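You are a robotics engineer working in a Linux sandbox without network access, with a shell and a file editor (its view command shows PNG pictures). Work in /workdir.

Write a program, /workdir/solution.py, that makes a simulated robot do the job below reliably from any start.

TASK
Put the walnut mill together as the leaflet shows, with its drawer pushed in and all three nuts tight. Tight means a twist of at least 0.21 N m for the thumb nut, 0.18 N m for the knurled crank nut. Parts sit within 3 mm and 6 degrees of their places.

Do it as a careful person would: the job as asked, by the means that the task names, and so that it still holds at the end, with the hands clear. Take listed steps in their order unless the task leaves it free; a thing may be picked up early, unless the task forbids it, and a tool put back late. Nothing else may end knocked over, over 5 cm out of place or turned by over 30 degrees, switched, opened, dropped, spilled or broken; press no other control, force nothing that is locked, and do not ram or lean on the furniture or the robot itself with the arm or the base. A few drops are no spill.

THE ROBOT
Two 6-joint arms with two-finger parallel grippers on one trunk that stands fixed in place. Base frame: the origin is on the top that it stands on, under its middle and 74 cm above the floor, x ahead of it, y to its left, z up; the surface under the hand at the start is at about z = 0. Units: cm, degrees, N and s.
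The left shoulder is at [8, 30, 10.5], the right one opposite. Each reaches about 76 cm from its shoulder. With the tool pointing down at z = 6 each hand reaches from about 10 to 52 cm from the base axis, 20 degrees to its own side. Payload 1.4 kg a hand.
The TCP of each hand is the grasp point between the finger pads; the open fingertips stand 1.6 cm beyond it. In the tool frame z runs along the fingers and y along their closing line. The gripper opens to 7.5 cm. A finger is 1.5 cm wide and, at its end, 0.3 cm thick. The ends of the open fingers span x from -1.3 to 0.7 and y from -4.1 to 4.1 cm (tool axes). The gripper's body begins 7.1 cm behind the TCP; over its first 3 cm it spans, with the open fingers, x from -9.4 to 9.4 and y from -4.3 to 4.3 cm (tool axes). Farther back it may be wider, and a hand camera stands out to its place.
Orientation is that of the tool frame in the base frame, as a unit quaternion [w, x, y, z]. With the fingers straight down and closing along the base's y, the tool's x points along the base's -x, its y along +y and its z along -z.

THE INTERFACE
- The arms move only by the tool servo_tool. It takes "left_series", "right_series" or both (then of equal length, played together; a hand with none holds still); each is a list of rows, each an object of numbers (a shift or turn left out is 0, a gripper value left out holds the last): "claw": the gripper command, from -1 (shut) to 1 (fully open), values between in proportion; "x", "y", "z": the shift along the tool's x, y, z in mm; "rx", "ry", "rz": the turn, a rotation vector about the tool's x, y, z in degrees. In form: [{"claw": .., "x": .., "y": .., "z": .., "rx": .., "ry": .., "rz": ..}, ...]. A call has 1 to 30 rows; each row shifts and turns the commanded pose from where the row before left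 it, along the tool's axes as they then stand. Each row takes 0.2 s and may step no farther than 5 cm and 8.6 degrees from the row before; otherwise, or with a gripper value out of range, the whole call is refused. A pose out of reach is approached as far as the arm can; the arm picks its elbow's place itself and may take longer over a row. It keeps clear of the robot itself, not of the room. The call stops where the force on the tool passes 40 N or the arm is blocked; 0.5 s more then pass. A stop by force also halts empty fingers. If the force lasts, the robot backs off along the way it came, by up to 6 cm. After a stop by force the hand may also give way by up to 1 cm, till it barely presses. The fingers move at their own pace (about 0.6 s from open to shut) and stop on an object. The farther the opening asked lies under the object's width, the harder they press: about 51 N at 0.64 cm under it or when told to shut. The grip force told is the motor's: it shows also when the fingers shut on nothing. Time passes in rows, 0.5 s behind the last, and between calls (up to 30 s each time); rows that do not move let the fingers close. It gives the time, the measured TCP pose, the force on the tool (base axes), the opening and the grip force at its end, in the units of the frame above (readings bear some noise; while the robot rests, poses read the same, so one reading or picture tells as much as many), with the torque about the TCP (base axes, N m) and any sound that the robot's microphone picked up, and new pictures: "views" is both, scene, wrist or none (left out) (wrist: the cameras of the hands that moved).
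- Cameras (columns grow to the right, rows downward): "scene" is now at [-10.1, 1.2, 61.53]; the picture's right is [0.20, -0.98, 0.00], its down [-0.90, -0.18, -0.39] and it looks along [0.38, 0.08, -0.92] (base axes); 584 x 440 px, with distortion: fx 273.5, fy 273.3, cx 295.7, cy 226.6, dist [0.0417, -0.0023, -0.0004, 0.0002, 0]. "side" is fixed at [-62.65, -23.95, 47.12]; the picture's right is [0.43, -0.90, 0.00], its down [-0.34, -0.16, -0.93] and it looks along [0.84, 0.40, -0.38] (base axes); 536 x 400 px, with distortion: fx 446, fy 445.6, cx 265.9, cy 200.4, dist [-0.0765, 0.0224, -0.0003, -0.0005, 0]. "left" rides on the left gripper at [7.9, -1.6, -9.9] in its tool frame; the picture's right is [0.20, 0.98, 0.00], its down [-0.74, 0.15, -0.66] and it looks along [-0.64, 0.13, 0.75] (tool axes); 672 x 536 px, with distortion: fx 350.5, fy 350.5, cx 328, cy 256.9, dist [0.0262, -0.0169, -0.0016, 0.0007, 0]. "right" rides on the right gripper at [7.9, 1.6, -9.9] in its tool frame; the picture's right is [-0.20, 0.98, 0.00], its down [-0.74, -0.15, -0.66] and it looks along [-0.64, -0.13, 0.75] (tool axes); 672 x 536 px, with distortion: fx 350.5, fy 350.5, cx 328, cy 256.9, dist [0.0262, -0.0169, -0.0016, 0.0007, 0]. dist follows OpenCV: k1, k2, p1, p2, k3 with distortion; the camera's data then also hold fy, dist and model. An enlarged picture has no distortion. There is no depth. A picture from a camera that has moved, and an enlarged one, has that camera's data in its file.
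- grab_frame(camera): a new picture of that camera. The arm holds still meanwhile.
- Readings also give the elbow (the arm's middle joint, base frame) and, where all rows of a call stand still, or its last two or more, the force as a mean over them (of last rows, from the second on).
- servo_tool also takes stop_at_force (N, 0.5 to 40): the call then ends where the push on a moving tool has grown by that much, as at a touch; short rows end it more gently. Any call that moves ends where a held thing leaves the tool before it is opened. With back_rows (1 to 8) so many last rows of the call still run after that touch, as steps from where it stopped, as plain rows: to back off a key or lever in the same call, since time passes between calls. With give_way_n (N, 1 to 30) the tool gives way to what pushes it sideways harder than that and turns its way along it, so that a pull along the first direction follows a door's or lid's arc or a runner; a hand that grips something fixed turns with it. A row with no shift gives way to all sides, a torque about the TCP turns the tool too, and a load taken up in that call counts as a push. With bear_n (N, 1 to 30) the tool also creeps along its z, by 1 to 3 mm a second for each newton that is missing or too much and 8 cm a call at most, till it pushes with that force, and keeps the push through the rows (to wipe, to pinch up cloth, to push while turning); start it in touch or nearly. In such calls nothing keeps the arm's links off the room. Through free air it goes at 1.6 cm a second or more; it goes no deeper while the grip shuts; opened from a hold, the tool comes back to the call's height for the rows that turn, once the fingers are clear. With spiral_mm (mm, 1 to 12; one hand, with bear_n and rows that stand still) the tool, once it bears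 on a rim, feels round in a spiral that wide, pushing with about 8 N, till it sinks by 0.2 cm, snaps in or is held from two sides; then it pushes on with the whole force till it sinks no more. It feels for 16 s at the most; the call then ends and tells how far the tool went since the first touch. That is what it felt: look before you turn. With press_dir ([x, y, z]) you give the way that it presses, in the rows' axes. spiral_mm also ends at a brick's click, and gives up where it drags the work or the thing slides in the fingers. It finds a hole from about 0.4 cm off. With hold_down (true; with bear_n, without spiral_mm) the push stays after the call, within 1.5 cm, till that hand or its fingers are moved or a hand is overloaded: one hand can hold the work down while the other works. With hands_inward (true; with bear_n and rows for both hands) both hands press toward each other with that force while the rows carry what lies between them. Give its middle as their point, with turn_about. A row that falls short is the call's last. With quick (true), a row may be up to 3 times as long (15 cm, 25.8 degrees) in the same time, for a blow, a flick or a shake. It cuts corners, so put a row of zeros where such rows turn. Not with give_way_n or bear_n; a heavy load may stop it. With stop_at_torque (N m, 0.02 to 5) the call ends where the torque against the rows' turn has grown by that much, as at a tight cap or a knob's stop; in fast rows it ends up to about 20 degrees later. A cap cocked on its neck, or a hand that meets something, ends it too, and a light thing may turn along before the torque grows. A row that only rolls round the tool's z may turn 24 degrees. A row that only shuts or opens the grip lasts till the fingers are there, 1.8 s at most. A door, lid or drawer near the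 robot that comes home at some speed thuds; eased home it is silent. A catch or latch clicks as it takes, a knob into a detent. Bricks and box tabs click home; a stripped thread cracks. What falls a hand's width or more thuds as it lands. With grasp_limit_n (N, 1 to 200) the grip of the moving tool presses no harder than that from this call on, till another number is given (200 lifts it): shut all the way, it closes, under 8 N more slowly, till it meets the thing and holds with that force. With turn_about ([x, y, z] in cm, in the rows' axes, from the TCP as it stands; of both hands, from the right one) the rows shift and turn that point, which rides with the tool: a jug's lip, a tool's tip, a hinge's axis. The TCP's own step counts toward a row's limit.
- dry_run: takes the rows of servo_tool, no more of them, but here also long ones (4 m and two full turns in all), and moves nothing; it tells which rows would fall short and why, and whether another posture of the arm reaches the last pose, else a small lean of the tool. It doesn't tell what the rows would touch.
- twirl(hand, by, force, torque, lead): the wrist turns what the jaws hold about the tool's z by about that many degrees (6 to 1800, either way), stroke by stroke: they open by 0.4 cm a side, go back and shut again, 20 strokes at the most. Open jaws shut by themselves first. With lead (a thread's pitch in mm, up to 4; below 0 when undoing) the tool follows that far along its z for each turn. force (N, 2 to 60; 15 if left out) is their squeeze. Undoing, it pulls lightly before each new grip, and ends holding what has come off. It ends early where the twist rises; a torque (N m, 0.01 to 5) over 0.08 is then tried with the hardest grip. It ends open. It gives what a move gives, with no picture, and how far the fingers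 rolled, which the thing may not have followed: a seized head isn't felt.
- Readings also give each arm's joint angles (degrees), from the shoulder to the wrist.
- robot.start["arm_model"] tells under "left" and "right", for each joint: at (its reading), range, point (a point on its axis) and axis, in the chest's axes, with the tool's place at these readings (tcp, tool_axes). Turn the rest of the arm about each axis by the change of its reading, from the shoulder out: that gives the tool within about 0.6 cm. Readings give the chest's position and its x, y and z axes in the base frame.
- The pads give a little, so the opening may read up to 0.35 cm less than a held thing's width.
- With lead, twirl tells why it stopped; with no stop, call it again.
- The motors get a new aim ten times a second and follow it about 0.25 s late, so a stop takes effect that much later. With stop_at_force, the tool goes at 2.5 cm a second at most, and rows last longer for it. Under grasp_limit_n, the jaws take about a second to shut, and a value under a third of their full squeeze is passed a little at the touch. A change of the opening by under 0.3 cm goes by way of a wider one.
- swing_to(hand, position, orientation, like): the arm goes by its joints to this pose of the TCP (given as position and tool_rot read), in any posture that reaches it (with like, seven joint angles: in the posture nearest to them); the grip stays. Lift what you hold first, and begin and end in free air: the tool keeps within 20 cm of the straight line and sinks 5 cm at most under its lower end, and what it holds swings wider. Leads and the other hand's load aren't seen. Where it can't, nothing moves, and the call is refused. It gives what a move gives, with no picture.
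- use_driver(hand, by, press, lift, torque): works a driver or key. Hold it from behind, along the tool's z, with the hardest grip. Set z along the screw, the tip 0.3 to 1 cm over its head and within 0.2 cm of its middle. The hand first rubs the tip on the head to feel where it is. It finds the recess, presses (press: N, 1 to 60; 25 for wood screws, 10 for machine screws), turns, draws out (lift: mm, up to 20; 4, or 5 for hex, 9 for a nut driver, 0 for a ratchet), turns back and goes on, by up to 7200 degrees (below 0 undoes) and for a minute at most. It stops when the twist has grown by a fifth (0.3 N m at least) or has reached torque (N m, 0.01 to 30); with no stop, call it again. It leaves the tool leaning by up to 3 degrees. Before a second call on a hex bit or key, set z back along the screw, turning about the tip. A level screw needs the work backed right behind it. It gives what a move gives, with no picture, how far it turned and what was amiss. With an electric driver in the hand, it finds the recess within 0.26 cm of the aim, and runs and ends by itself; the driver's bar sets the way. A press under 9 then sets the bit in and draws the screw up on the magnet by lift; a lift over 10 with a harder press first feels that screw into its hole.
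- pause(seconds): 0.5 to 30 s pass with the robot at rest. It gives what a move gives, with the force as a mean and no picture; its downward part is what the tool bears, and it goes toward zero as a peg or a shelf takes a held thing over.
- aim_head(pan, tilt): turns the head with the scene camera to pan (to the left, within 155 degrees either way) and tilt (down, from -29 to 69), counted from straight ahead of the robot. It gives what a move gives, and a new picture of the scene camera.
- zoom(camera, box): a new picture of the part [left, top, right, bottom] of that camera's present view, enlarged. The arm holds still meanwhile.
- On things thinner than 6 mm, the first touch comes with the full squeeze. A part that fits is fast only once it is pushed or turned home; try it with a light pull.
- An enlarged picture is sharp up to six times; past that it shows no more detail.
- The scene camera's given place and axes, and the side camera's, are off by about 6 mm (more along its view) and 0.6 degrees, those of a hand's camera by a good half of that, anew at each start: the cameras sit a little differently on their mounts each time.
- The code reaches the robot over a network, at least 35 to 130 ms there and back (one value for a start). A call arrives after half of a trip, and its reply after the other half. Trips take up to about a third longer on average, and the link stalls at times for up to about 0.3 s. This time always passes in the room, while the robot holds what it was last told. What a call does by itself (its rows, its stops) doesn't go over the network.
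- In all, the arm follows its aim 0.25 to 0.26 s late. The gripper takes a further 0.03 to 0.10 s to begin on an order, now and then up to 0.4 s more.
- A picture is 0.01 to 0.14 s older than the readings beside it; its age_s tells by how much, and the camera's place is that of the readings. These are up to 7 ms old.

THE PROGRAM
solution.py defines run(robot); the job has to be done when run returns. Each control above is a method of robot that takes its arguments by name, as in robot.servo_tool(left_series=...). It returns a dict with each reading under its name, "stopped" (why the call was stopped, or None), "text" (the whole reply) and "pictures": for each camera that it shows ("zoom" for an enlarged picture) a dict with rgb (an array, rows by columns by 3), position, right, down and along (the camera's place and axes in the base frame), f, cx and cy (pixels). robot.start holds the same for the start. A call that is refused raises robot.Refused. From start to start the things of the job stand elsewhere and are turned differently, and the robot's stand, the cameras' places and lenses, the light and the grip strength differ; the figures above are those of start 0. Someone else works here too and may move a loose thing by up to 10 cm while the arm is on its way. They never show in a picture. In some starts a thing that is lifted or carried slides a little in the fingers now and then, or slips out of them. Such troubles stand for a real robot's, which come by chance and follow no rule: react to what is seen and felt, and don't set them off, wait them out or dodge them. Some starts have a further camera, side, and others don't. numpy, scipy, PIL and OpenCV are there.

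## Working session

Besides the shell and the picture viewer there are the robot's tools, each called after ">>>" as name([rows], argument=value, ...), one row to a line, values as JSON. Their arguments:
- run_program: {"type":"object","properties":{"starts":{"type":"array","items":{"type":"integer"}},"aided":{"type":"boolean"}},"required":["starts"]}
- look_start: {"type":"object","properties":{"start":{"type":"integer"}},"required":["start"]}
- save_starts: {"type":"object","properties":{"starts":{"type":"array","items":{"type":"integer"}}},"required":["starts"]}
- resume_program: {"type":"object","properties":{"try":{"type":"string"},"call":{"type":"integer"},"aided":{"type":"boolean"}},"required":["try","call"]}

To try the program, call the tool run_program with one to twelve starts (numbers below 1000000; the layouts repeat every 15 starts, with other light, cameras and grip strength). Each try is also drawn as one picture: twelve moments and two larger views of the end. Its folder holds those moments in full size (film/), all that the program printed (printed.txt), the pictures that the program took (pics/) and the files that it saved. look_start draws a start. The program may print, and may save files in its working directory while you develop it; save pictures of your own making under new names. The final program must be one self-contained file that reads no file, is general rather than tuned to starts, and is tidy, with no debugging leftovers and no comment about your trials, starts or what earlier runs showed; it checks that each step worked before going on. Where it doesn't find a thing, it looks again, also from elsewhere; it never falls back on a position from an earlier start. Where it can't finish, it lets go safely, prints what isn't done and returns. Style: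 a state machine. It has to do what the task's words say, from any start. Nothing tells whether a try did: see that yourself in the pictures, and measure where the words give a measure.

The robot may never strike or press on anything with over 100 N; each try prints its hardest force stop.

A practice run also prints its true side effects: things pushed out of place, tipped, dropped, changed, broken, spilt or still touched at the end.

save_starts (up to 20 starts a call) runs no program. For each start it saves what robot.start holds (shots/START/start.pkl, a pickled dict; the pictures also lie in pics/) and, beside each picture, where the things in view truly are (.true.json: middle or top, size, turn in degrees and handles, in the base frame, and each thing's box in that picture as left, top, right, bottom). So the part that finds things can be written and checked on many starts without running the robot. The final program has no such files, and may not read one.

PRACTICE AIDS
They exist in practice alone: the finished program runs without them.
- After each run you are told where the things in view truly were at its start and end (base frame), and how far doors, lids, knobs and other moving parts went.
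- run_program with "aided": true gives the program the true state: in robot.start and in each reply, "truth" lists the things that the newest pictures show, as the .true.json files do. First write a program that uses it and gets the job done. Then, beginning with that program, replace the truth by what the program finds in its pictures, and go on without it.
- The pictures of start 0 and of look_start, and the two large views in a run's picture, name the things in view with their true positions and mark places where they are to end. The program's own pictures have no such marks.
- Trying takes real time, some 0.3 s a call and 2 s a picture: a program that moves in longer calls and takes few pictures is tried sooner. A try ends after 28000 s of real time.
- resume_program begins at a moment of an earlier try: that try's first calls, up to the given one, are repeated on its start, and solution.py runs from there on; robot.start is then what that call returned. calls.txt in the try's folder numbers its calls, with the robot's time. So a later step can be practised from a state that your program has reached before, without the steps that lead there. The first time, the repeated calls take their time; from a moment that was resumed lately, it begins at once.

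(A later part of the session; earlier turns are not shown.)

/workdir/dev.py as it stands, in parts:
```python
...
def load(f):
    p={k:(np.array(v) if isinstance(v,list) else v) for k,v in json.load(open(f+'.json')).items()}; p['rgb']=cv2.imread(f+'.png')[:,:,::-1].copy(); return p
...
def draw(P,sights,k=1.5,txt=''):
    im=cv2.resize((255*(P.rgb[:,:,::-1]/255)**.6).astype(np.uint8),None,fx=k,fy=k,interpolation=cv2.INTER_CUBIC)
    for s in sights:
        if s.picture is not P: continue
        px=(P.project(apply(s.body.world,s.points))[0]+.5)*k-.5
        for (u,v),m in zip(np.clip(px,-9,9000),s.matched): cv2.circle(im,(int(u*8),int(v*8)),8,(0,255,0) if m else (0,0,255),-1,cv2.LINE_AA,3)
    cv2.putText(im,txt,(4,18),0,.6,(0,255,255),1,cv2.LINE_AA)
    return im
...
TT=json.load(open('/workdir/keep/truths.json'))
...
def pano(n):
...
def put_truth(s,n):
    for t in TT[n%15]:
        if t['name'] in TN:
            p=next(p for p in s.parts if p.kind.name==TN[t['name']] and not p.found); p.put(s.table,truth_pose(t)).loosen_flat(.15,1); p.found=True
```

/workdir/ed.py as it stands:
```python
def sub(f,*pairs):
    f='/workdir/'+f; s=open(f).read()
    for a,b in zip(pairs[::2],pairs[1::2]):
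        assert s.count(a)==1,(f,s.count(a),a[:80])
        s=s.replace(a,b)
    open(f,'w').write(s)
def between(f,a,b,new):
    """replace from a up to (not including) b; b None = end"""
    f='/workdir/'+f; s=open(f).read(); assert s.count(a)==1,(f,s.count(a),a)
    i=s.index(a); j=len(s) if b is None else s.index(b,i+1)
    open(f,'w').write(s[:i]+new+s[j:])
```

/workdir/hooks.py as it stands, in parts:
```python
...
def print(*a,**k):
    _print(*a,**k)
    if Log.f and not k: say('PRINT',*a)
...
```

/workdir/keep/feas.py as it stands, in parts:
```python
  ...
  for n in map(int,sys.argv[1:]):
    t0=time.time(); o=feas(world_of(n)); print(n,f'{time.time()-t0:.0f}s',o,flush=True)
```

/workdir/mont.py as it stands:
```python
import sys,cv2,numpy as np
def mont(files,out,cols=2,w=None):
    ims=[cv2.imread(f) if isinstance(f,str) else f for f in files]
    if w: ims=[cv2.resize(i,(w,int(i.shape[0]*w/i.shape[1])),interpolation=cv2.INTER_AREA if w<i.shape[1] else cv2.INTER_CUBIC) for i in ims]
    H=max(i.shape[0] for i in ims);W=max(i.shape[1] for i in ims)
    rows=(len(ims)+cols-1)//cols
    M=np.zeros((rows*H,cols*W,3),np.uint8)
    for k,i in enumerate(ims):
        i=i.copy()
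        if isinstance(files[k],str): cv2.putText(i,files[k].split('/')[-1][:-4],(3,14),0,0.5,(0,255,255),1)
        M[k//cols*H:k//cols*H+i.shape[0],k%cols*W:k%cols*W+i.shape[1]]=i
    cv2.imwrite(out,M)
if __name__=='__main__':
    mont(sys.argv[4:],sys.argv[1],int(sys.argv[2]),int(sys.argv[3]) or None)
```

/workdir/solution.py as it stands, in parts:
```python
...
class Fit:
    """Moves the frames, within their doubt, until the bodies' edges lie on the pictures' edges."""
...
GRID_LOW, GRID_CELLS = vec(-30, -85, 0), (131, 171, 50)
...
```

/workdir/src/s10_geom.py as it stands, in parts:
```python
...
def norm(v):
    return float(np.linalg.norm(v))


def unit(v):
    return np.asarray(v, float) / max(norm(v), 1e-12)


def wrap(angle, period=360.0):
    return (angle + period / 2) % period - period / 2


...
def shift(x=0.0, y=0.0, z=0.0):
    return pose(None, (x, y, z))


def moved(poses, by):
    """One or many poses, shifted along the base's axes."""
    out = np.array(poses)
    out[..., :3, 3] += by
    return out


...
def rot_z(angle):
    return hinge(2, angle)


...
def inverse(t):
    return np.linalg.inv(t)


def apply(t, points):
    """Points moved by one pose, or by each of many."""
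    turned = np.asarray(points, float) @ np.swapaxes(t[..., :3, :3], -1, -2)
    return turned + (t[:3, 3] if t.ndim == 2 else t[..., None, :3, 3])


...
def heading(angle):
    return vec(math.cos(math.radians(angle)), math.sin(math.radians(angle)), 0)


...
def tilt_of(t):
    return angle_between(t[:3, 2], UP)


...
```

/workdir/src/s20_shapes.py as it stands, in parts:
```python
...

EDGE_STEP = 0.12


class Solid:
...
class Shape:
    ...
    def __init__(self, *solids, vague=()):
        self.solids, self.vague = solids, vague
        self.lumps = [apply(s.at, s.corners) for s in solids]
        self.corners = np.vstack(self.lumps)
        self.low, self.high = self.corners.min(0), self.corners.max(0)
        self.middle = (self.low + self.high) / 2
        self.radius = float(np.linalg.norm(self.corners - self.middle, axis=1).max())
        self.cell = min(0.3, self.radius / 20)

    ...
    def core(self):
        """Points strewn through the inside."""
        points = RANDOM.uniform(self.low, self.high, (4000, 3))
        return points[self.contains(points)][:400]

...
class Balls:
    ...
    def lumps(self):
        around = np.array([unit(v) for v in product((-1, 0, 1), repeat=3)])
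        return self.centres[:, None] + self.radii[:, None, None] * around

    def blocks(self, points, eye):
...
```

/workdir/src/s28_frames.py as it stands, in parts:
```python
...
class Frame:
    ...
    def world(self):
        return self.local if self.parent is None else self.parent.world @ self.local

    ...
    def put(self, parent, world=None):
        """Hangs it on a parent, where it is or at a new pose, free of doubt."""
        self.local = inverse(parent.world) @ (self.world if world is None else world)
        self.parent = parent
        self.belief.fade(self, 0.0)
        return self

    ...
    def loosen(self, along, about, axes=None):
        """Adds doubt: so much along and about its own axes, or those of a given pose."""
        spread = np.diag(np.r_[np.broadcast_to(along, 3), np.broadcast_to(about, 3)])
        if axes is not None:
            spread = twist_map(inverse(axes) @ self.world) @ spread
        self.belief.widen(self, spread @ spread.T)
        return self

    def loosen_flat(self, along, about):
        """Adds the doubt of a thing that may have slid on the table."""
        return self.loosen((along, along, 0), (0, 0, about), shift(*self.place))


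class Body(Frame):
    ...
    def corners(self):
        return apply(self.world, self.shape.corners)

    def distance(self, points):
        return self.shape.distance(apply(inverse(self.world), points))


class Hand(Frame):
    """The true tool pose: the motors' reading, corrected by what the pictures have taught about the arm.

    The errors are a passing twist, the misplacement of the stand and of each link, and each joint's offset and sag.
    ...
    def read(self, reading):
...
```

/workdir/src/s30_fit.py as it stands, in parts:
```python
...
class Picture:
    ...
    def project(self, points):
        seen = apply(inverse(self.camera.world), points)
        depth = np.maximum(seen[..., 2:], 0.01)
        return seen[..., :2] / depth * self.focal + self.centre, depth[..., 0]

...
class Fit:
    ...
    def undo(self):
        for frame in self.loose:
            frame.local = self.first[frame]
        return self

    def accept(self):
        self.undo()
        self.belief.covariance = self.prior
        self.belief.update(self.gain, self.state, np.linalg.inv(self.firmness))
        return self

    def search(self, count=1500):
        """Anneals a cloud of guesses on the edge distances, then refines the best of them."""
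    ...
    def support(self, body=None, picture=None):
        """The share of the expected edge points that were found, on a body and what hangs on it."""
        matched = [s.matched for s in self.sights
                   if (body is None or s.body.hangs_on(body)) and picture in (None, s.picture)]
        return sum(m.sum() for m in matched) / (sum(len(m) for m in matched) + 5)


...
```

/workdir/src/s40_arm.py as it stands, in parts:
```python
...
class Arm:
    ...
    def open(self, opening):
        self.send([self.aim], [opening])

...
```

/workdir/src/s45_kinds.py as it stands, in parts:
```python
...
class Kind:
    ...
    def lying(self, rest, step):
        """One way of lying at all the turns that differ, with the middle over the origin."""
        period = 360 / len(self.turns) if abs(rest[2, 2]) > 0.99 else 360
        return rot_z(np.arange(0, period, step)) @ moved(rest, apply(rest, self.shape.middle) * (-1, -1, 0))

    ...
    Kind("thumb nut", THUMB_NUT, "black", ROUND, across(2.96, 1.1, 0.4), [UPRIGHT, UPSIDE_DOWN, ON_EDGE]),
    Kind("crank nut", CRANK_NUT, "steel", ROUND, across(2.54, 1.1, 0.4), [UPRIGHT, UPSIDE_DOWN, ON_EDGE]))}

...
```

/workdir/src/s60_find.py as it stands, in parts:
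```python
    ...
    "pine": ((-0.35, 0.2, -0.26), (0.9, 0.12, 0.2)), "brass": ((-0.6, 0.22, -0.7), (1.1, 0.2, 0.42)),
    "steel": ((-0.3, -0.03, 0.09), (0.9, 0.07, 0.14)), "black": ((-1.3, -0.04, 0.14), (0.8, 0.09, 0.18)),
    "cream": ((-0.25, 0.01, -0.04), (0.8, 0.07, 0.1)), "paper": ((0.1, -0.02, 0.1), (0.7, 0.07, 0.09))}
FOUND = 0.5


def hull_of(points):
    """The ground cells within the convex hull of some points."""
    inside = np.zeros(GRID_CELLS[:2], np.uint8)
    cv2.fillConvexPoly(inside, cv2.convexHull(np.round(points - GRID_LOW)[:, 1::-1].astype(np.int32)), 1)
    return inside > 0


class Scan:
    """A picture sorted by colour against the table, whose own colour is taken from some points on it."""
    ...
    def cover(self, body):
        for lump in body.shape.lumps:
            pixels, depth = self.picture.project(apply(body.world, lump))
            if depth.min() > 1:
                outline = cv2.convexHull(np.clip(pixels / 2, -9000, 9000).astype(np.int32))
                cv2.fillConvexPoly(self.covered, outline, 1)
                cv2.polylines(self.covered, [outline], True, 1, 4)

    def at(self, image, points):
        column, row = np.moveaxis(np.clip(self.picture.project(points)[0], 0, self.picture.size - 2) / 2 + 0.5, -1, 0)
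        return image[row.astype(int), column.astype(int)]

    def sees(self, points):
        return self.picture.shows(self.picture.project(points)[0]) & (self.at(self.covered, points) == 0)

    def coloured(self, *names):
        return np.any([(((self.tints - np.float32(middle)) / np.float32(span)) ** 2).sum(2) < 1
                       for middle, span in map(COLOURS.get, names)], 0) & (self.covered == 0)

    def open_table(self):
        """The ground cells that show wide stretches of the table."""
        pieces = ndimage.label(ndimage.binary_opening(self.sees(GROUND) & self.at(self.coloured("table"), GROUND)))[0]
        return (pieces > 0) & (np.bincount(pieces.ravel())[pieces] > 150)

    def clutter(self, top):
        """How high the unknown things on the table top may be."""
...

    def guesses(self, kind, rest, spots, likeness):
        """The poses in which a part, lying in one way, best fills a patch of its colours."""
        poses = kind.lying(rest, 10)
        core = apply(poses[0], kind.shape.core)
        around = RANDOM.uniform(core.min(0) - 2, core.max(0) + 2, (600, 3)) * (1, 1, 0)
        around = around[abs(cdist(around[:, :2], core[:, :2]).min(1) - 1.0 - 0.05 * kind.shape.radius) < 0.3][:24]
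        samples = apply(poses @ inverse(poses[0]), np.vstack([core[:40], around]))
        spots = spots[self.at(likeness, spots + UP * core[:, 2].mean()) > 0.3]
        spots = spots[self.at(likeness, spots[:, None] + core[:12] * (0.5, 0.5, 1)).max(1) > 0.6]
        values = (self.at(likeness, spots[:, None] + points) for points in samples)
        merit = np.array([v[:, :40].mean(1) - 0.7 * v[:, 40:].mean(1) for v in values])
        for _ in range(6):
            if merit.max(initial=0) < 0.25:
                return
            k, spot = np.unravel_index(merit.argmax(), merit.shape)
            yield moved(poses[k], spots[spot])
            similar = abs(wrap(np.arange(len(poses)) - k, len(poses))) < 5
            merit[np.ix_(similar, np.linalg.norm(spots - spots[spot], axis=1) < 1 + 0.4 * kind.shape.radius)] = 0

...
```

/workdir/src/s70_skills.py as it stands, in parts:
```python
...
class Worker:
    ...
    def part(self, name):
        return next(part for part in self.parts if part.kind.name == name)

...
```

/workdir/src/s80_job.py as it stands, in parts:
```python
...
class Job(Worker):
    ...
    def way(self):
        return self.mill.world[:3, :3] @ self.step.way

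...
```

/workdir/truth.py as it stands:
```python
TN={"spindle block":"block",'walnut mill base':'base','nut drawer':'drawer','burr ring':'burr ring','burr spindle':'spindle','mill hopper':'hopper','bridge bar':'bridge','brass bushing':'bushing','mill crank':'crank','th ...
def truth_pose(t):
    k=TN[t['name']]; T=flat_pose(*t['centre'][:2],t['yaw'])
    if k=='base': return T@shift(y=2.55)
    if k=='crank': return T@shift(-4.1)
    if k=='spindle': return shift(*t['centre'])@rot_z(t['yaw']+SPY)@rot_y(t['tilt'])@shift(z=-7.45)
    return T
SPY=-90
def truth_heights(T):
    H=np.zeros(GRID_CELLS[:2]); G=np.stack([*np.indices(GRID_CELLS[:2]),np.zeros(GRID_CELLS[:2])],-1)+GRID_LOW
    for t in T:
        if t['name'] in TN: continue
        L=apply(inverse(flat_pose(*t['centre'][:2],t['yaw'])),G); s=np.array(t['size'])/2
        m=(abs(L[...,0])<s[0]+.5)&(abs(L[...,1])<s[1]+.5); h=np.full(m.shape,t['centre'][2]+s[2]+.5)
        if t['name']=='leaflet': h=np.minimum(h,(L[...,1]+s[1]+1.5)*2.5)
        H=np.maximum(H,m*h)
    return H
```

View /tmp/m.jpg

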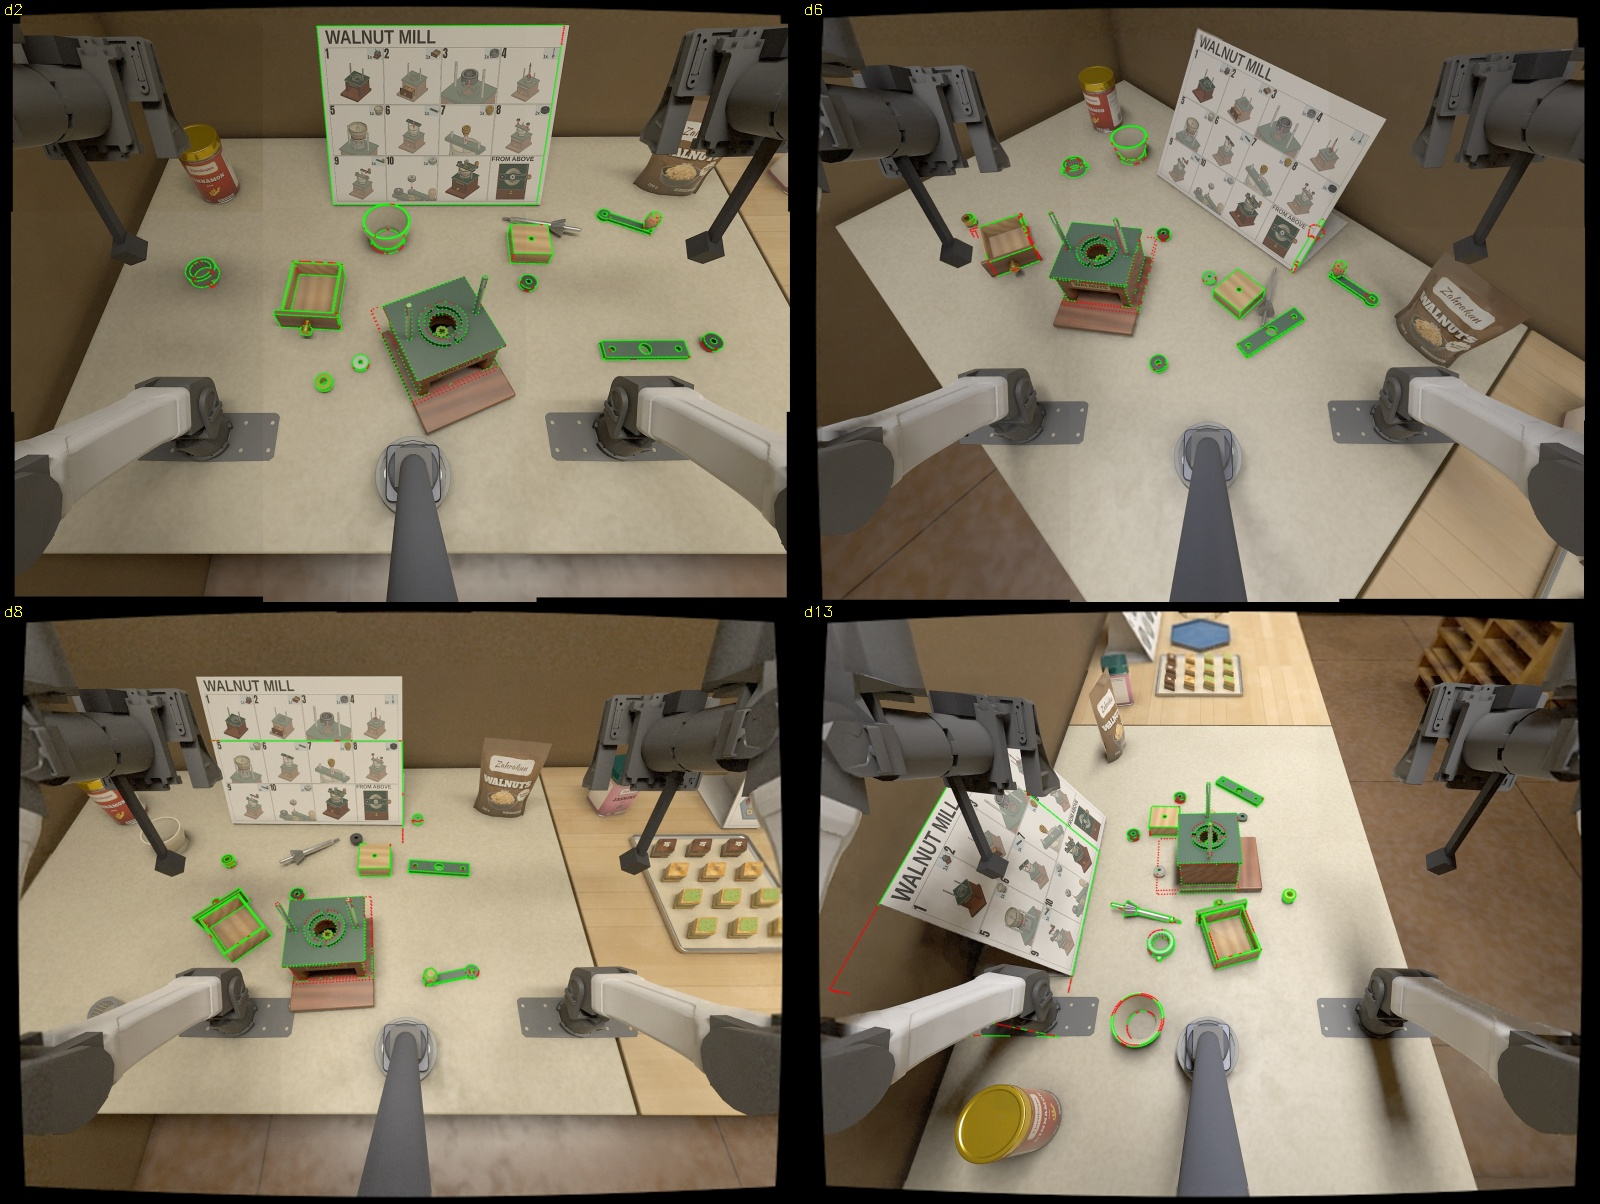

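```bash
cd /workdir && cat > /tmp/g.py <<'E'
exec(open('/workdir/dev.py').read())
out=[]
for n in (2,3,6,8,10,13,14,4,1):
    s,P=pano(n)
    sc=Scan(P,GROUND[40:75,65:105].reshape(-1,3),s.occluders)
    im=cv2.pyrDown(P.rgb)[...,::-1]//2
    b=~sc.coloured('bare table')
    im[sc.coloured('paper')&b,2]=255
    im[sc.coloured('steel')&b,0]=255
    im[sc.covered>0,1]+=40
    cv2.imwrite(f'/tmp/c{n}.png',im); out.append(f'/tmp/c{n}.png')
mont('/tmp/m.jpg',3,560,out) if 0 else os.system('python3 mont.py /tmp/m.jpg 3 560 '+' '.join(out))
E
python3 /tmp/g.py
```

```text
(no output)
```

View /tmp/m.jpg

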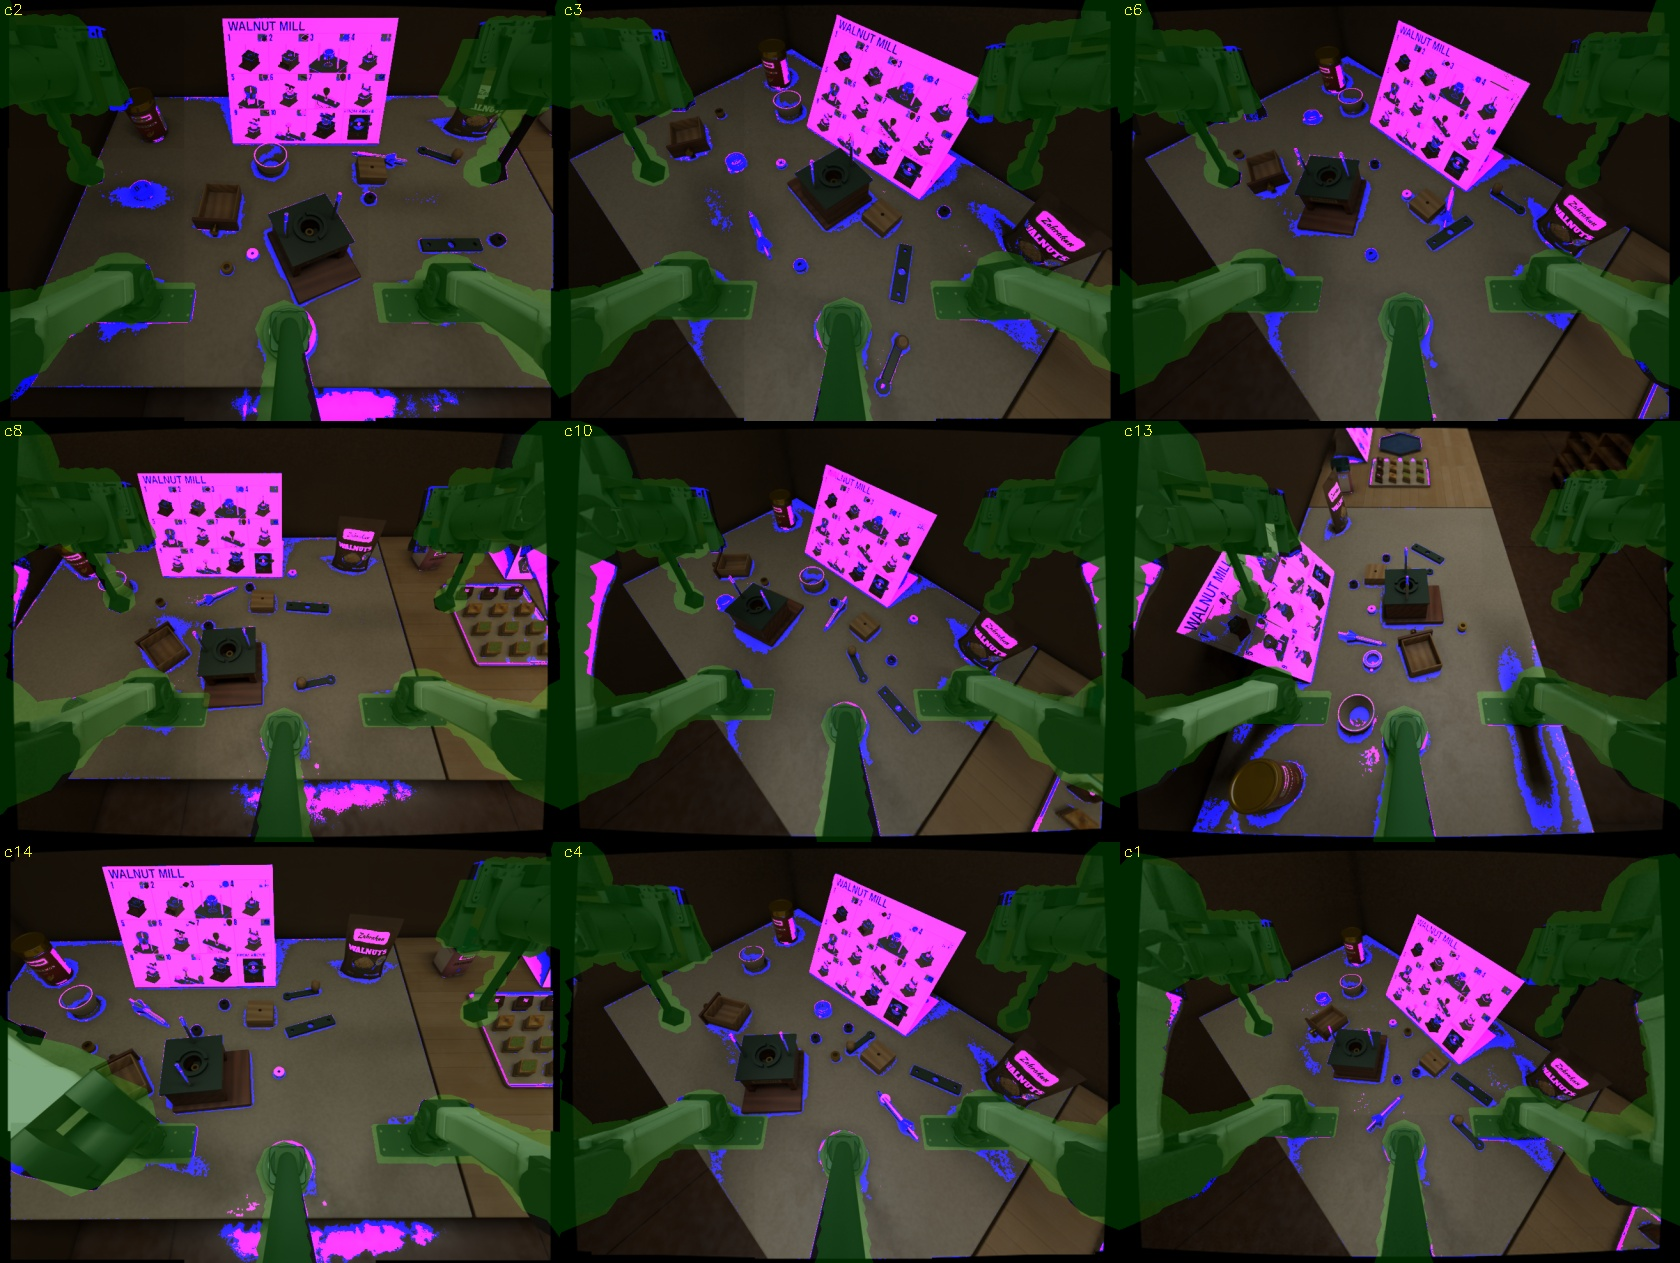

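```bash
cd /workdir && cat > /tmp/e.py <<'E'
from ed import *
sub('src/s20_shapes.py','EDGE_STEP = 0.12\n','EDGE_STEP = 0.12\nALL_ROUND = np.array([unit(v) for v in product((-1, 0, 1), repeat=3)])\n',
'''        around = np.array([unit(v) for v in product((-1, 0, 1), repeat=3)])
        return self.centres[:, None] + self.radii[:, None, None] * around
''','''        return self.centres[:, None] + self.radii[:, None, None] * ALL_ROUND
''',
'''        self.low, self.high = self.corners.min(0), self.corners.max(0)
        self.middle =''','''        self.hull = self.corners[np.unique((self.corners @ ALL_ROUND.T).argmax(0))]
        self.low, self.high = self.corners.min(0), self.corners.max(0)
        self.middle =''')
sub('src/s60_find.py','"steel": ((-0.3, -0.03, 0.09), (0.9, 0.07, 0.14))','"steel": ((-0.25, -0.035, 0.125), (1.0, 0.07, 0.1))',
'''    def at(self, image, points):
        column, row = np.moveaxis(np.clip(self.picture.project(points)[0], 0, self.picture.size - 2) / 2 + 0.5, -1, 0)
        return image[row.astype(int), column.astype(int)]
''','''    def under(self, image, pixels):
        column, row = np.moveaxis(np.clip(pixels, 0, self.picture.size - 2) / 2 + 0.5, -1, 0)
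        return image[row.astype(int), column.astype(int)]

    def at(self, image, points):
        return self.under(image, self.picture.project(points)[0])
''')
between('src/s60_find.py','    def guesses(',None,'''    def likeness(self, kind):
        own = self.coloured(*kind.colours) & ~self.coloured("bare table")
        return cv2.GaussianBlur(np.float32(own + 0.35 * self.covered), (0, 0), 1.0)

    def fill(self, likeness, shape, poses):
        """How well a shape, in each of many poses, covers a patch of its colours, and all of it."""
        ways = rot_z(np.arange(0, 360, 30))[:, :2, 0]
        pixels, depth = self.picture.project(apply(poses, shape.hull))
        margin = (0.5 + 0.04 * shape.radius) * self.picture.focal / depth[:, :1, None]
        rim = np.take_along_axis(pixels, (pixels @ ways.T).argmax(1)[..., None], 1) + margin * ways
        sides = np.roll(rim, 1, 1) - rim
        around = np.mean([self.under(likeness, rim + share * sides) for share in (0.2, 0.5, 0.8)], 0)
        inside = self.at(likeness, apply(poses, shape.core[:40])).mean(1)
        return inside - np.average(around, 1, np.linalg.norm(sides, axis=2))

    def guesses(self, kind, rest, spots, likeness):
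        """The likeliest poses of a part that lies in one way."""
        poses = kind.lying(rest, 10)
        near = spots[:, None] + apply(poses[0], kind.shape.core[:12]) * (0.3, 0.3, 1)
        spots = spots[self.at(likeness, near).mean(1) > 0.36]
        merit = np.array([self.fill(likeness, kind.shape, moved(np.tile(p, (len(spots), 1, 1)), spots)) for p in poses])
        least = max(0.15, merit.max(initial=0) - 0.35)
        for _ in range(8 if rest is kind.rests[0] else 3):
            if merit.max(initial=0) > least:
                k, spot = np.unravel_index(merit.argmax(), merit.shape)
                yield moved(poses[k], spots[spot])
                similar = abs(wrap(np.arange(len(poses)) - k, len(poses))) < 5
                merit[np.ix_(similar, np.linalg.norm(spots - spots[spot], axis=1) < 1 + 0.4 * kind.shape.radius)] = 0

    def find(self, part, top):
        """The poses on the table top in which a part fits the picture, the best first."""
        kind, likeness, found = part.kind, self.likeness(part.kind), []
        step = float(np.clip((kind.shape.high - kind.shape.low).min() / 8, 0.5, 2))
        cells = np.mgrid[:GRID_CELLS[0] - 1:step, :GRID_CELLS[1] - 1:step, :1].reshape(3, -1)
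        spots = cells.T[top[tuple(cells[:2].round().astype(int))]] + GRID_LOW
        for rest in kind.rests:
            for guess in self.guesses(kind, rest, spots, likeness):
                part.put(part.parent, guess).loosen_flat(0.4 + 0.07 * kind.shape.radius, 8)
                part.loosen(0.03, 0.2 + 1.5 * (tilt_of(rest) > 1), shift(*part.middle))
                fit = Fit([(self.picture, part)], self.known).search(600)
                fill = self.fill(likeness, kind.shape, part.world[None])[0]
                found.append((fit.support() + 0.4 * fill - 0.12 * (rest is not kind.rests[0]), part.world, fit.support(), fill))
                fit.undo()
        return sorted(found, key=lambda entry: -entry[0])
''')
E
PYTHONPATH=. python3 /tmp/e.py; cat > /tmp/f.py <<'E'
exec(open('/workdir/dev.py').read())
cv2.setNumThreads(1)
for n in map(int,sys.argv[1:]):
    s,P=pano(n); t0=time.time()
    sc=Scan(P,GROUND[40:75,65:105].reshape(-1,3),s.occluders); tab=sc.open_table(); top=hull_of(GROUND[tab]); o=[]; sights=[]
    for p in s.parts:
        L=sc.find(p,top); 
        def err(w): return min([norm(t['centre']-apply(w,p.shape.middle)) for t in TT[n] if TN.get(t['name'],t['name'])==p.kind.name],default=-1)
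        if L and L[0][0]>.65:
            p.put(s.table,L[0][1]).loosen_flat(.5,3); F=Fit([(P,p)],sc.known).search().accept(); p.found=True; sc.known.append(p); sc.cover(p); sights+=F.sights
        nx=[l for l in L[1:] if norm(apply(l[1],p.shape.middle)-apply(L[0][1],p.shape.middle))>2.5]
        o.append(f"{p.kind.name[:7]}:"+(f"{L[0][2]:.2f}/{L[0][3]:.2f} e{err(L[0][1]):.0f}"+(f" T{tilt_of(L[0][1]):.0f}" if tilt_of(L[0][1])>5 else '')+(f' ({nx[0][0]:.2f})' if nx else '') if L else 'NONE'))
    print(n,f'{time.time()-t0:.0f}s',' | '.join(o).replace('0.','.'),flush=True)
    H=sc.clutter(top); px=P.project(GROUND)[0].astype(np.float32); a=cv2.remap(P.rgb[...,::-1],px,None,cv2.INTER_LINEAR)
    a[~top]//=3; a[H>0]=np.c_[0*H[H>0],255-H[H>0]*12,255+0*H[H>0]]; a[top&~sc.sees(GROUND)&(H==0),0]=200
    cv2.imwrite(f'/tmp/o{n}.png',cv2.resize(a[::-1,::-1],None,fx=3,fy=3,interpolation=0)); cv2.imwrite(f'/tmp/d{n}.jpg',draw(P,sights,1))
E
(python3 /tmp/f.py 0 1 2 3 4 5 >/tmp/a.txt 2>&1 & python3 /tmp/f.py 6 7 8 10 13 14 > /tmp/b.txt 2>&1; wait; cat /tmp/a.txt /tmp/b.txt)
```

```text
0 13s base:.70/.48 e5 (.65) | leaflet:.87/.71 e2 (.76) | drawer:.72/.81 e1 (.57) | block:.95/1.00 e1 | bridge:.88/.94 e1 (.64) | crank:.95/.93 e1 (.69) | hopper:.89/.38 e1 (.28) | spindle:.40/.51 e47 T100 (.60) | burr ri:.71/.56 e1 (.70) | bushing:.88/.74 e1 | thumb n:.85/.90 e1 (1.09) | thumb n:.78/.79 e1 (.44) | crank n:.79/.73 e1 (.61)
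1 12s base:.81/.70 e0 (.64) | leaflet:.96/.76 e1 (.84) | drawer:.75/.81 e1 (.72) | block:.93/.99 e1 | bridge:.95/.89 e1 (.45) | crank:.90/.88 e1 (.62) | hopper:.85/.22 e1 (.32) | spindle:.40/.81 e78 T98 (.60) | burr ri:.70/.53 e1 (.58) | bushing:.87/.78 e1 | thumb n:.79/.88 e1 (1.07) | thumb n:.74/.85 e1 (.64) | crank n:.66/.73 e1 T89 (.62)
2 13s base:.85/.82 e1 (.93) | leaflet:.96/.81 e1 (.84) | drawer:.91/.95 e1 (.76) | block:.93/1.00 e1 | bridge:.96/.86 e1 (.55) | crank:.40/.71 e8 (.66) | hopper:.87/.05 e1 (.46) | spindle:.64/.44 e1 T96 (.37) | burr ri:.85/.62 e0 (.49) | bushing:.94/.90 e1 | thumb n:.81/.88 e1 (1.08) | thumb n:.77/.87 e1 (.36) | crank n:.87/.86 e1
3 13s base:.74/.91 e0 (.98) | leaflet:.91/.76 e1 (.54) | drawer:.83/.92 e0 (.46) | block:.95/1.00 e1 | bridge:.96/.98 e0 (.65) | crank:.86/.83 e1 (.51) | hopper:.87/.11 e1 (.37) | spindle:.28/.84 e64 T102 (.40) | burr ri:.70/.63 e0 (.45) | bushing:.92/.80 e1 | thumb n:.89/.91 e0 (1.08) | thumb n:.70/.96 e1 | crank n:.72/.71 e0 (.61)
4 13s base:.82/.75 e1 (.92) | leaflet:.95/.80 e0 (.83) | drawer:.85/.84 e0 (.60) | block:.94/1.00 e0 | bridge:.96/.91 e0 (.40) | crank:.83/.87 e0 (.56) | hopper:.88/.18 e1 (.45) | spindle:.63/.41 e1 T90 (.69) | burr ri:.68/.57 e0 (.43) | bushing:.92/.90 e0 | thumb n:.73/.86 e0 (1.06) | thumb n:.73/.87 e0 | crank n:.54/.25 e38 (.61)
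5 17s base:.78/.69 e0 (.92) | leaflet:.95/.80 e0 (.70) | drawer:.82/.89 e1 (.86) | block:.93/.99 e0 | bridge:.93/.65 e0 (.60) | crank:.84/.88 e0 (.92) | hopper:.88/.28 e1 (.34) | spindle:.47/.48 e39 T96 (.55) | burr ri:.67/.57 e1 (.78) | bushing:.84/.81 e1 | thumb n:.86/.79 e0 (1.09) | thumb n:.74/.89 e0 | crank n:.66/.60 e1 (.74)
6 18s base:.74/.79 e0 (.86) | leaflet:.95/.67 e0 (.79) | drawer:.81/.85 e0 (.42) | block:.96/.97 e0 | bridge:.94/.89 e0 (.15) | crank:.89/.92 e0 (.68) | hopper:.86/.15 e1 (.35) | spindle:.31/.69 e71 T100 (.51) | burr ri:.82/.53 e0 (.74) | bushing:.83/.74 e1 | thumb n:.86/.87 e0 (.99) | thumb n:.60/.87 e0 (.67) | crank n:.74/.75 e0 (.58)
7 13s base:.76/.83 e1 (.88) | leaflet:.94/.62 e0 (.76) | drawer:.84/.90 e1 (.73) | block:.93/.98 e0 | bridge:.76/.92 e1 (.46) | crank:.91/.90 e0 (.77) | hopper:.85/.32 e0 (.38) | spindle:.36/.52 e72 T99 (.56) | burr ri:.79/.65 e0 (.71) | bushing:.82/.79 e0 | thumb n:.87/.89 e0 (1.14) | thumb n:.82/.86 e0 | crank n:.41/.26 e0 (.48)
8 13s base:.81/.76 e1 (.88) | leaflet:.90/.51 e2 (.96) | drawer:.96/.84 e1 (.79) | block:.91/.98 e1 | bridge:.94/.85 e1 (.56) | crank:.92/.91 e1 (.56) | hopper:.69/.10 e1 (.31) | spindle:.81/.57 e1 T96 (.73) | burr ri:.67/.25 e63 T179 (.56) | bushing:.90/.81 e1 (.35) | thumb n:.76/.71 e1 (.98) | thumb n:.73/.61 e1 (.05) | crank n:.65/.65 e1 (.73)
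10 13s base:.78/.79 e1 (1.00) | leaflet:.96/.67 e1 (.77) | drawer:.83/.85 e1 (.49) | block:.93/.99 e1 | bridge:.94/.85 e1 (.55) | crank:.88/.89 e1 (.69) | hopper:.81/.37 e1 (.31) | spindle:.71/.31 e1 T95 (.59) | burr ri:.70/.32 e1 (.74) | bushing:.86/.73 e1 (.45) | thumb n:.74/.90 e1 (1.08) | thumb n:.75/.74 e1 (.42) | crank n:.77/.72 e1 (.68)
13 16s base:.82/.77 e1 (.92) | leaflet:.95/.40 e1 (.91) | drawer:.89/.48 e1 (.58) | block:.89/.76 e1 (.45) | bridge:.95/.73 e1 | crank:.44/.47 e48 (.48) | hopper:.50/.40 e1 (.33) | spindle:.85/.69 e1 T96 (.76) | burr ri:.70/.70 e1 (.48) | bushing:.93/.85 e1 (.41) | thumb n:.69/.79 e1 (.75) | thumb n:.51/.65 e1 | crank n:.81/.75 e1 (.82)
14 12s base:.82/.74 e1 (.90) | leaflet:.97/.67 e-1 (.72) | drawer:.34/.43 e77 (.47) | block:.93/.99 e1 | bridge:.93/.86 e0 | crank:.87/.91 e1 (.59) | hopper:.89/.23 e0 (.30) | spindle:.82/.64 e0 T95 (.68) | burr ri:.57/.64 e43 T90 (.66) | bushing:.90/.72 e0 (.53) | thumb n:.75/.87 e1 (1.06) | thumb n:.77/.72 e0 (.61) | crank n:.86/.81 e1 (.79)
```

```bash
cd /workdir && cat > /tmp/e.py <<'E'
from ed import *
sub('src/s60_find.py','''        near = spots[:, None] + apply(poses[0], kind.shape.core[:12]) * (0.3, 0.3, 1)
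        spots = spots[self.at(likeness, near).mean(1) > 0.36]
''','''        near = np.hypot(*apply(poses[0], kind.shape.core)[:, :2].T).min() * FULL_CIRCLE[::2] + apply(poses[0], kind.shape.middle)
        spots = spots[self.at(likeness, spots[:, None] + near).max(1) > 0.4]
''','''        ways = rot_z(np.arange(0, 360, 30))[:, :2, 0]
''','''        ways = FULL_CIRCLE[:, :2]
''','FOUND = 0.5\n','FULL_CIRCLE = np.array([heading(angle) for angle in range(0, 360, 30)])\nFOUND = 0.5\n')
E
PYTHONPATH=. python3 /tmp/e.py; sed -i 's/        o.append(f"{p.kind.name\[:7\]}:"/        if not L or err(L[0][1])>2.5 or L[0][2]<.6 or abs(tilt_of(L[0][1])-tilt_of(p.kind.rests[0]))>4 or (nx and nx[0][0]>L[0][0]-.08 and p is not s.parts[-3]): o.append(f"{p.kind.name[:7]}:"/' /tmp/f.py
cat > /tmp/ff.sh <<'E'
cd /workdir; (python3 /tmp/f.py 0 1 2 3 4 5 >/tmp/a.txt 2>&1 & python3 /tmp/f.py 6 7 8 10 13 14 > /tmp/b.txt 2>&1; wait; cat /tmp/a.txt /tmp/b.txt)
E
bash /tmp/ff.sh
```

```text
0 12s base:.70/.48 e5 (.65) | spindle:.42/.66 e105 T96 (.65)
1 13s crank n:.71/.75 e1 T90 (.61)
2 13s 
3 13s spindle:.28/.86 e64 T101 (.50)
4 13s spindle:.73/.38 e1 T90 (.70) | crank n:.51/.20 e38 (.55)
5 17s 
6 17s spindle:.36/.53 e75 T100 (.55)
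7 12s spindle:.31/.62 e67 T100 (.51) | crank n:.42/.88 e1 T90 (.50)
8 13s hopper:.58/.09 e2 (.33) | burr ri:.54/.27 e63 (.56)
10 12s base:.77/.79 e1 (1.01)
13 15s crank:.53/.28 e48 (.46) | hopper:.50/.38 e1 (.28) | thumb n:.50/.66 e1
14 13s drawer:.34/.58 e73 (.55) | burr ri:.56/.61 e43 T89 (.67)
```

```bash
cd /workdir && cat > /tmp/g.py <<'E'
exec(open('/workdir/dev.py').read())
out=[]
for n,name in ((0,'base'),(0,'spindle'),(3,'spindle'),(4,'spindle'),(6,'spindle'),(7,'spindle'),(1,'crank nut'),(4,'crank nut'),(7,'crank nut'),(13,'hopper')):
    s,P=pano(n); sc=Scan(P,GROUND[40:75,65:105].reshape(-1,3),s.occluders); put_truth(s,n)
    Fit([(P,p) for p in s.parts if p.found],s.occluders).search().accept()
    p=s.part(name); p.loosen_flat(.2,2); F=Fit([(P,p)],s.occluders).search(); L=sc.likeness(p.kind)
    print(n,name,F.support(),sc.fill(L,p.shape,p.world[None]))
    c,d=P.project(p.middle); r=int((p.shape.radius+1)*P.focal/d); c=c.astype(int); sl=np.s_[c[1]-r:c[1]+r,c[0]-r:c[0]+r]
    k=250/(2*r); a=cv2.resize(P.rgb[sl][...,::-1],(250,250),interpolation=cv2.INTER_CUBIC); b=cv2.resize(cv2.resize(L,None,fx=2,fy=2)[sl],(250,250)); b=np.uint8(np.dstack([b]*3)*200)
    for q in F.sights:
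        for (u,v),m in zip((P.project(apply(p.world,q.points))[0]-c+r+.5)*k,q.matched): cv2.circle(b,(int(u),int(v)),1,(0,255,0) if m else (0,0,255),-1)
    out.append(np.vstack([a,b]))
cv2.imwrite('/tmp/m.jpg',np.vstack([np.hstack(out[:5]),np.hstack(out[5:])]))
E
python3 /tmp/g.py
```

```text
0 base 0.7707006369426752 [0.73]
0 spindle 0.6567796610169492 [0.35]
3 spindle 0.6519337016574586 [0.34]
4 spindle 0.8284313725490197 [0.62]
6 spindle 0.5032258064516129 [0.57]
7 spindle 0.7835820895522388 [0.3]
1 crank nut 0.5208333333333334 [0.62]
4 crank nut 0.675 [0.73]
7 crank nut 0.631578947368421 [0.85]
13 hopper 0.44285714285714284 [0.43]
```

View /tmp/m.jpg

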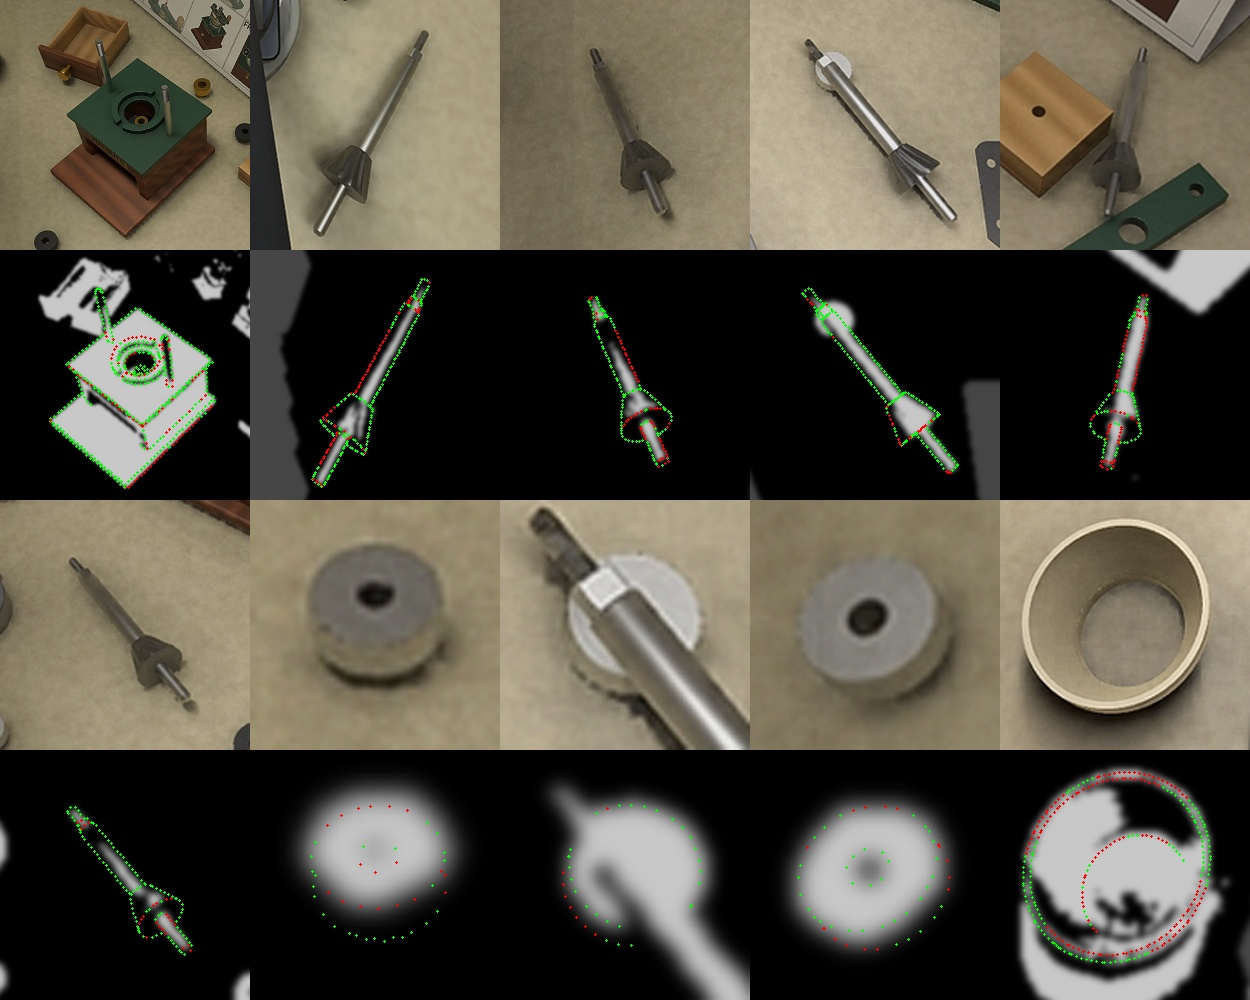

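```bash
cd /workdir && cat > /tmp/e.py <<'E'
from ed import *
sub('src/s60_find.py','''        own = self.coloured(*kind.colours) & ~self.coloured("bare table")
        return cv2.GaussianBlur(np.float32(own + 0.35 * self.covered), (0, 0), 1.0)
''','''        """For each pixel, how well it suits the inside of a part's outline, and how ill the outside."""
        free = (self.covered == 0) & ~self.coloured("bare table")
        own, table = free & self.coloured(*kind.colours), self.coloured("table")
        inside = np.maximum(own, 0.5 * (free & table) * ("steel" in kind.colours)) + 0.35 * self.covered
        outside = np.maximum(own, 0.5 * (free & ~table)) + 0.2 * self.covered
        return cv2.GaussianBlur(np.dstack([inside, outside]).astype(np.float32), (0, 0), 1.0)
''','''rim + share * sides) for''','''rim + share * sides)[..., 1] for''','''shape.core[:40])).mean(1)''','''shape.core[:40]))[..., 0].mean(1)''',
'''near).max(1) > 0.4]''','''near)[..., 0].max(1) > 0.55]''',
'''        least = max(0.15, merit.max(initial=0) - 0.35)
        for _ in range(8 if rest is kind.rests[0] else 3):
            if merit.max(initial=0) > least:''','''        for _ in range(10 if rest is kind.rests[0] else 3):
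            if merit.max(initial=0) > 0.1:''','loosen_flat(0.4 + 0.07 * kind.shape.radius, 8)','loosen_flat(0.2 + 0.5 * step, 6)')
sub('src/s28_frames.py','''
    def loosen_flat(self, along, about):
        """Adds the doubt of a thing that may have slid on the table."""
        return self.loosen((along, along, 0), (0, 0, about), shift(*self.place))
''','','''    def distance(self, points):
        return self.shape.distance(apply(inverse(self.world), points))
''','''    def distance(self, points):
        return self.shape.distance(apply(inverse(self.world), points))

    def loosen_flat(self, along, about):
        """Adds the doubt of a thing that may have slid on the table."""
        return self.loosen((along, along, 0), (0, 0, about), shift(*self.middle))
''')
E
PYTHONPATH=. python3 /tmp/e.py; bash /tmp/ff.sh; python3 - <<'E'
import json
T=json.load(open('/workdir/keep/truths.json'))
for n,L in enumerate(T): print(n,[(t['name'],t['tilt'],t['centre']) for t in L if t['tilt']>1 and 'leaflet' not in t['name'] and not ('burr spindle'==t['name'] and abs(t['tilt']-96.5)<1.6)])
E
```

```text
0 14s 
1 15s leaflet:.61/.49 e5 (.45) | crank n:.55/.68 e1 (.58)
2 16s leaflet:.86/.08 e5 (.69) | spindle:.56/.51 e10 T95 (.68)
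3 15s leaflet:.67/.37 e6 (.71)
4 20s leaflet:.48/.24 e7 (.47) | spindle:.74/.64 e1 T90 (.65) | crank n:.38/.36 e35 (.52)
5 18s 
6 20s spindle:.52/.66 e0 T98 (.49)
7 15s 
8 14s burr ri:.69/.34 e62 (.51)
10 15s 
13 21s leaflet:.60/.28 e15 (.61) | crank:.51/.26 e50 (.55) | hopper:.59/.30 e0 (.36) | thumb n:.55/.65 e0 (.59)
14 14s burr ri:.58/.43 e40 T90 (.58)
0 []
1 []
2 []
3 []
4 [('burr spindle', 87, [9.9, -13.2, 1.8])]
5 []
6 []
7 []
8 []
9 []
10 []
11 []
12 []
13 []
14 []
```

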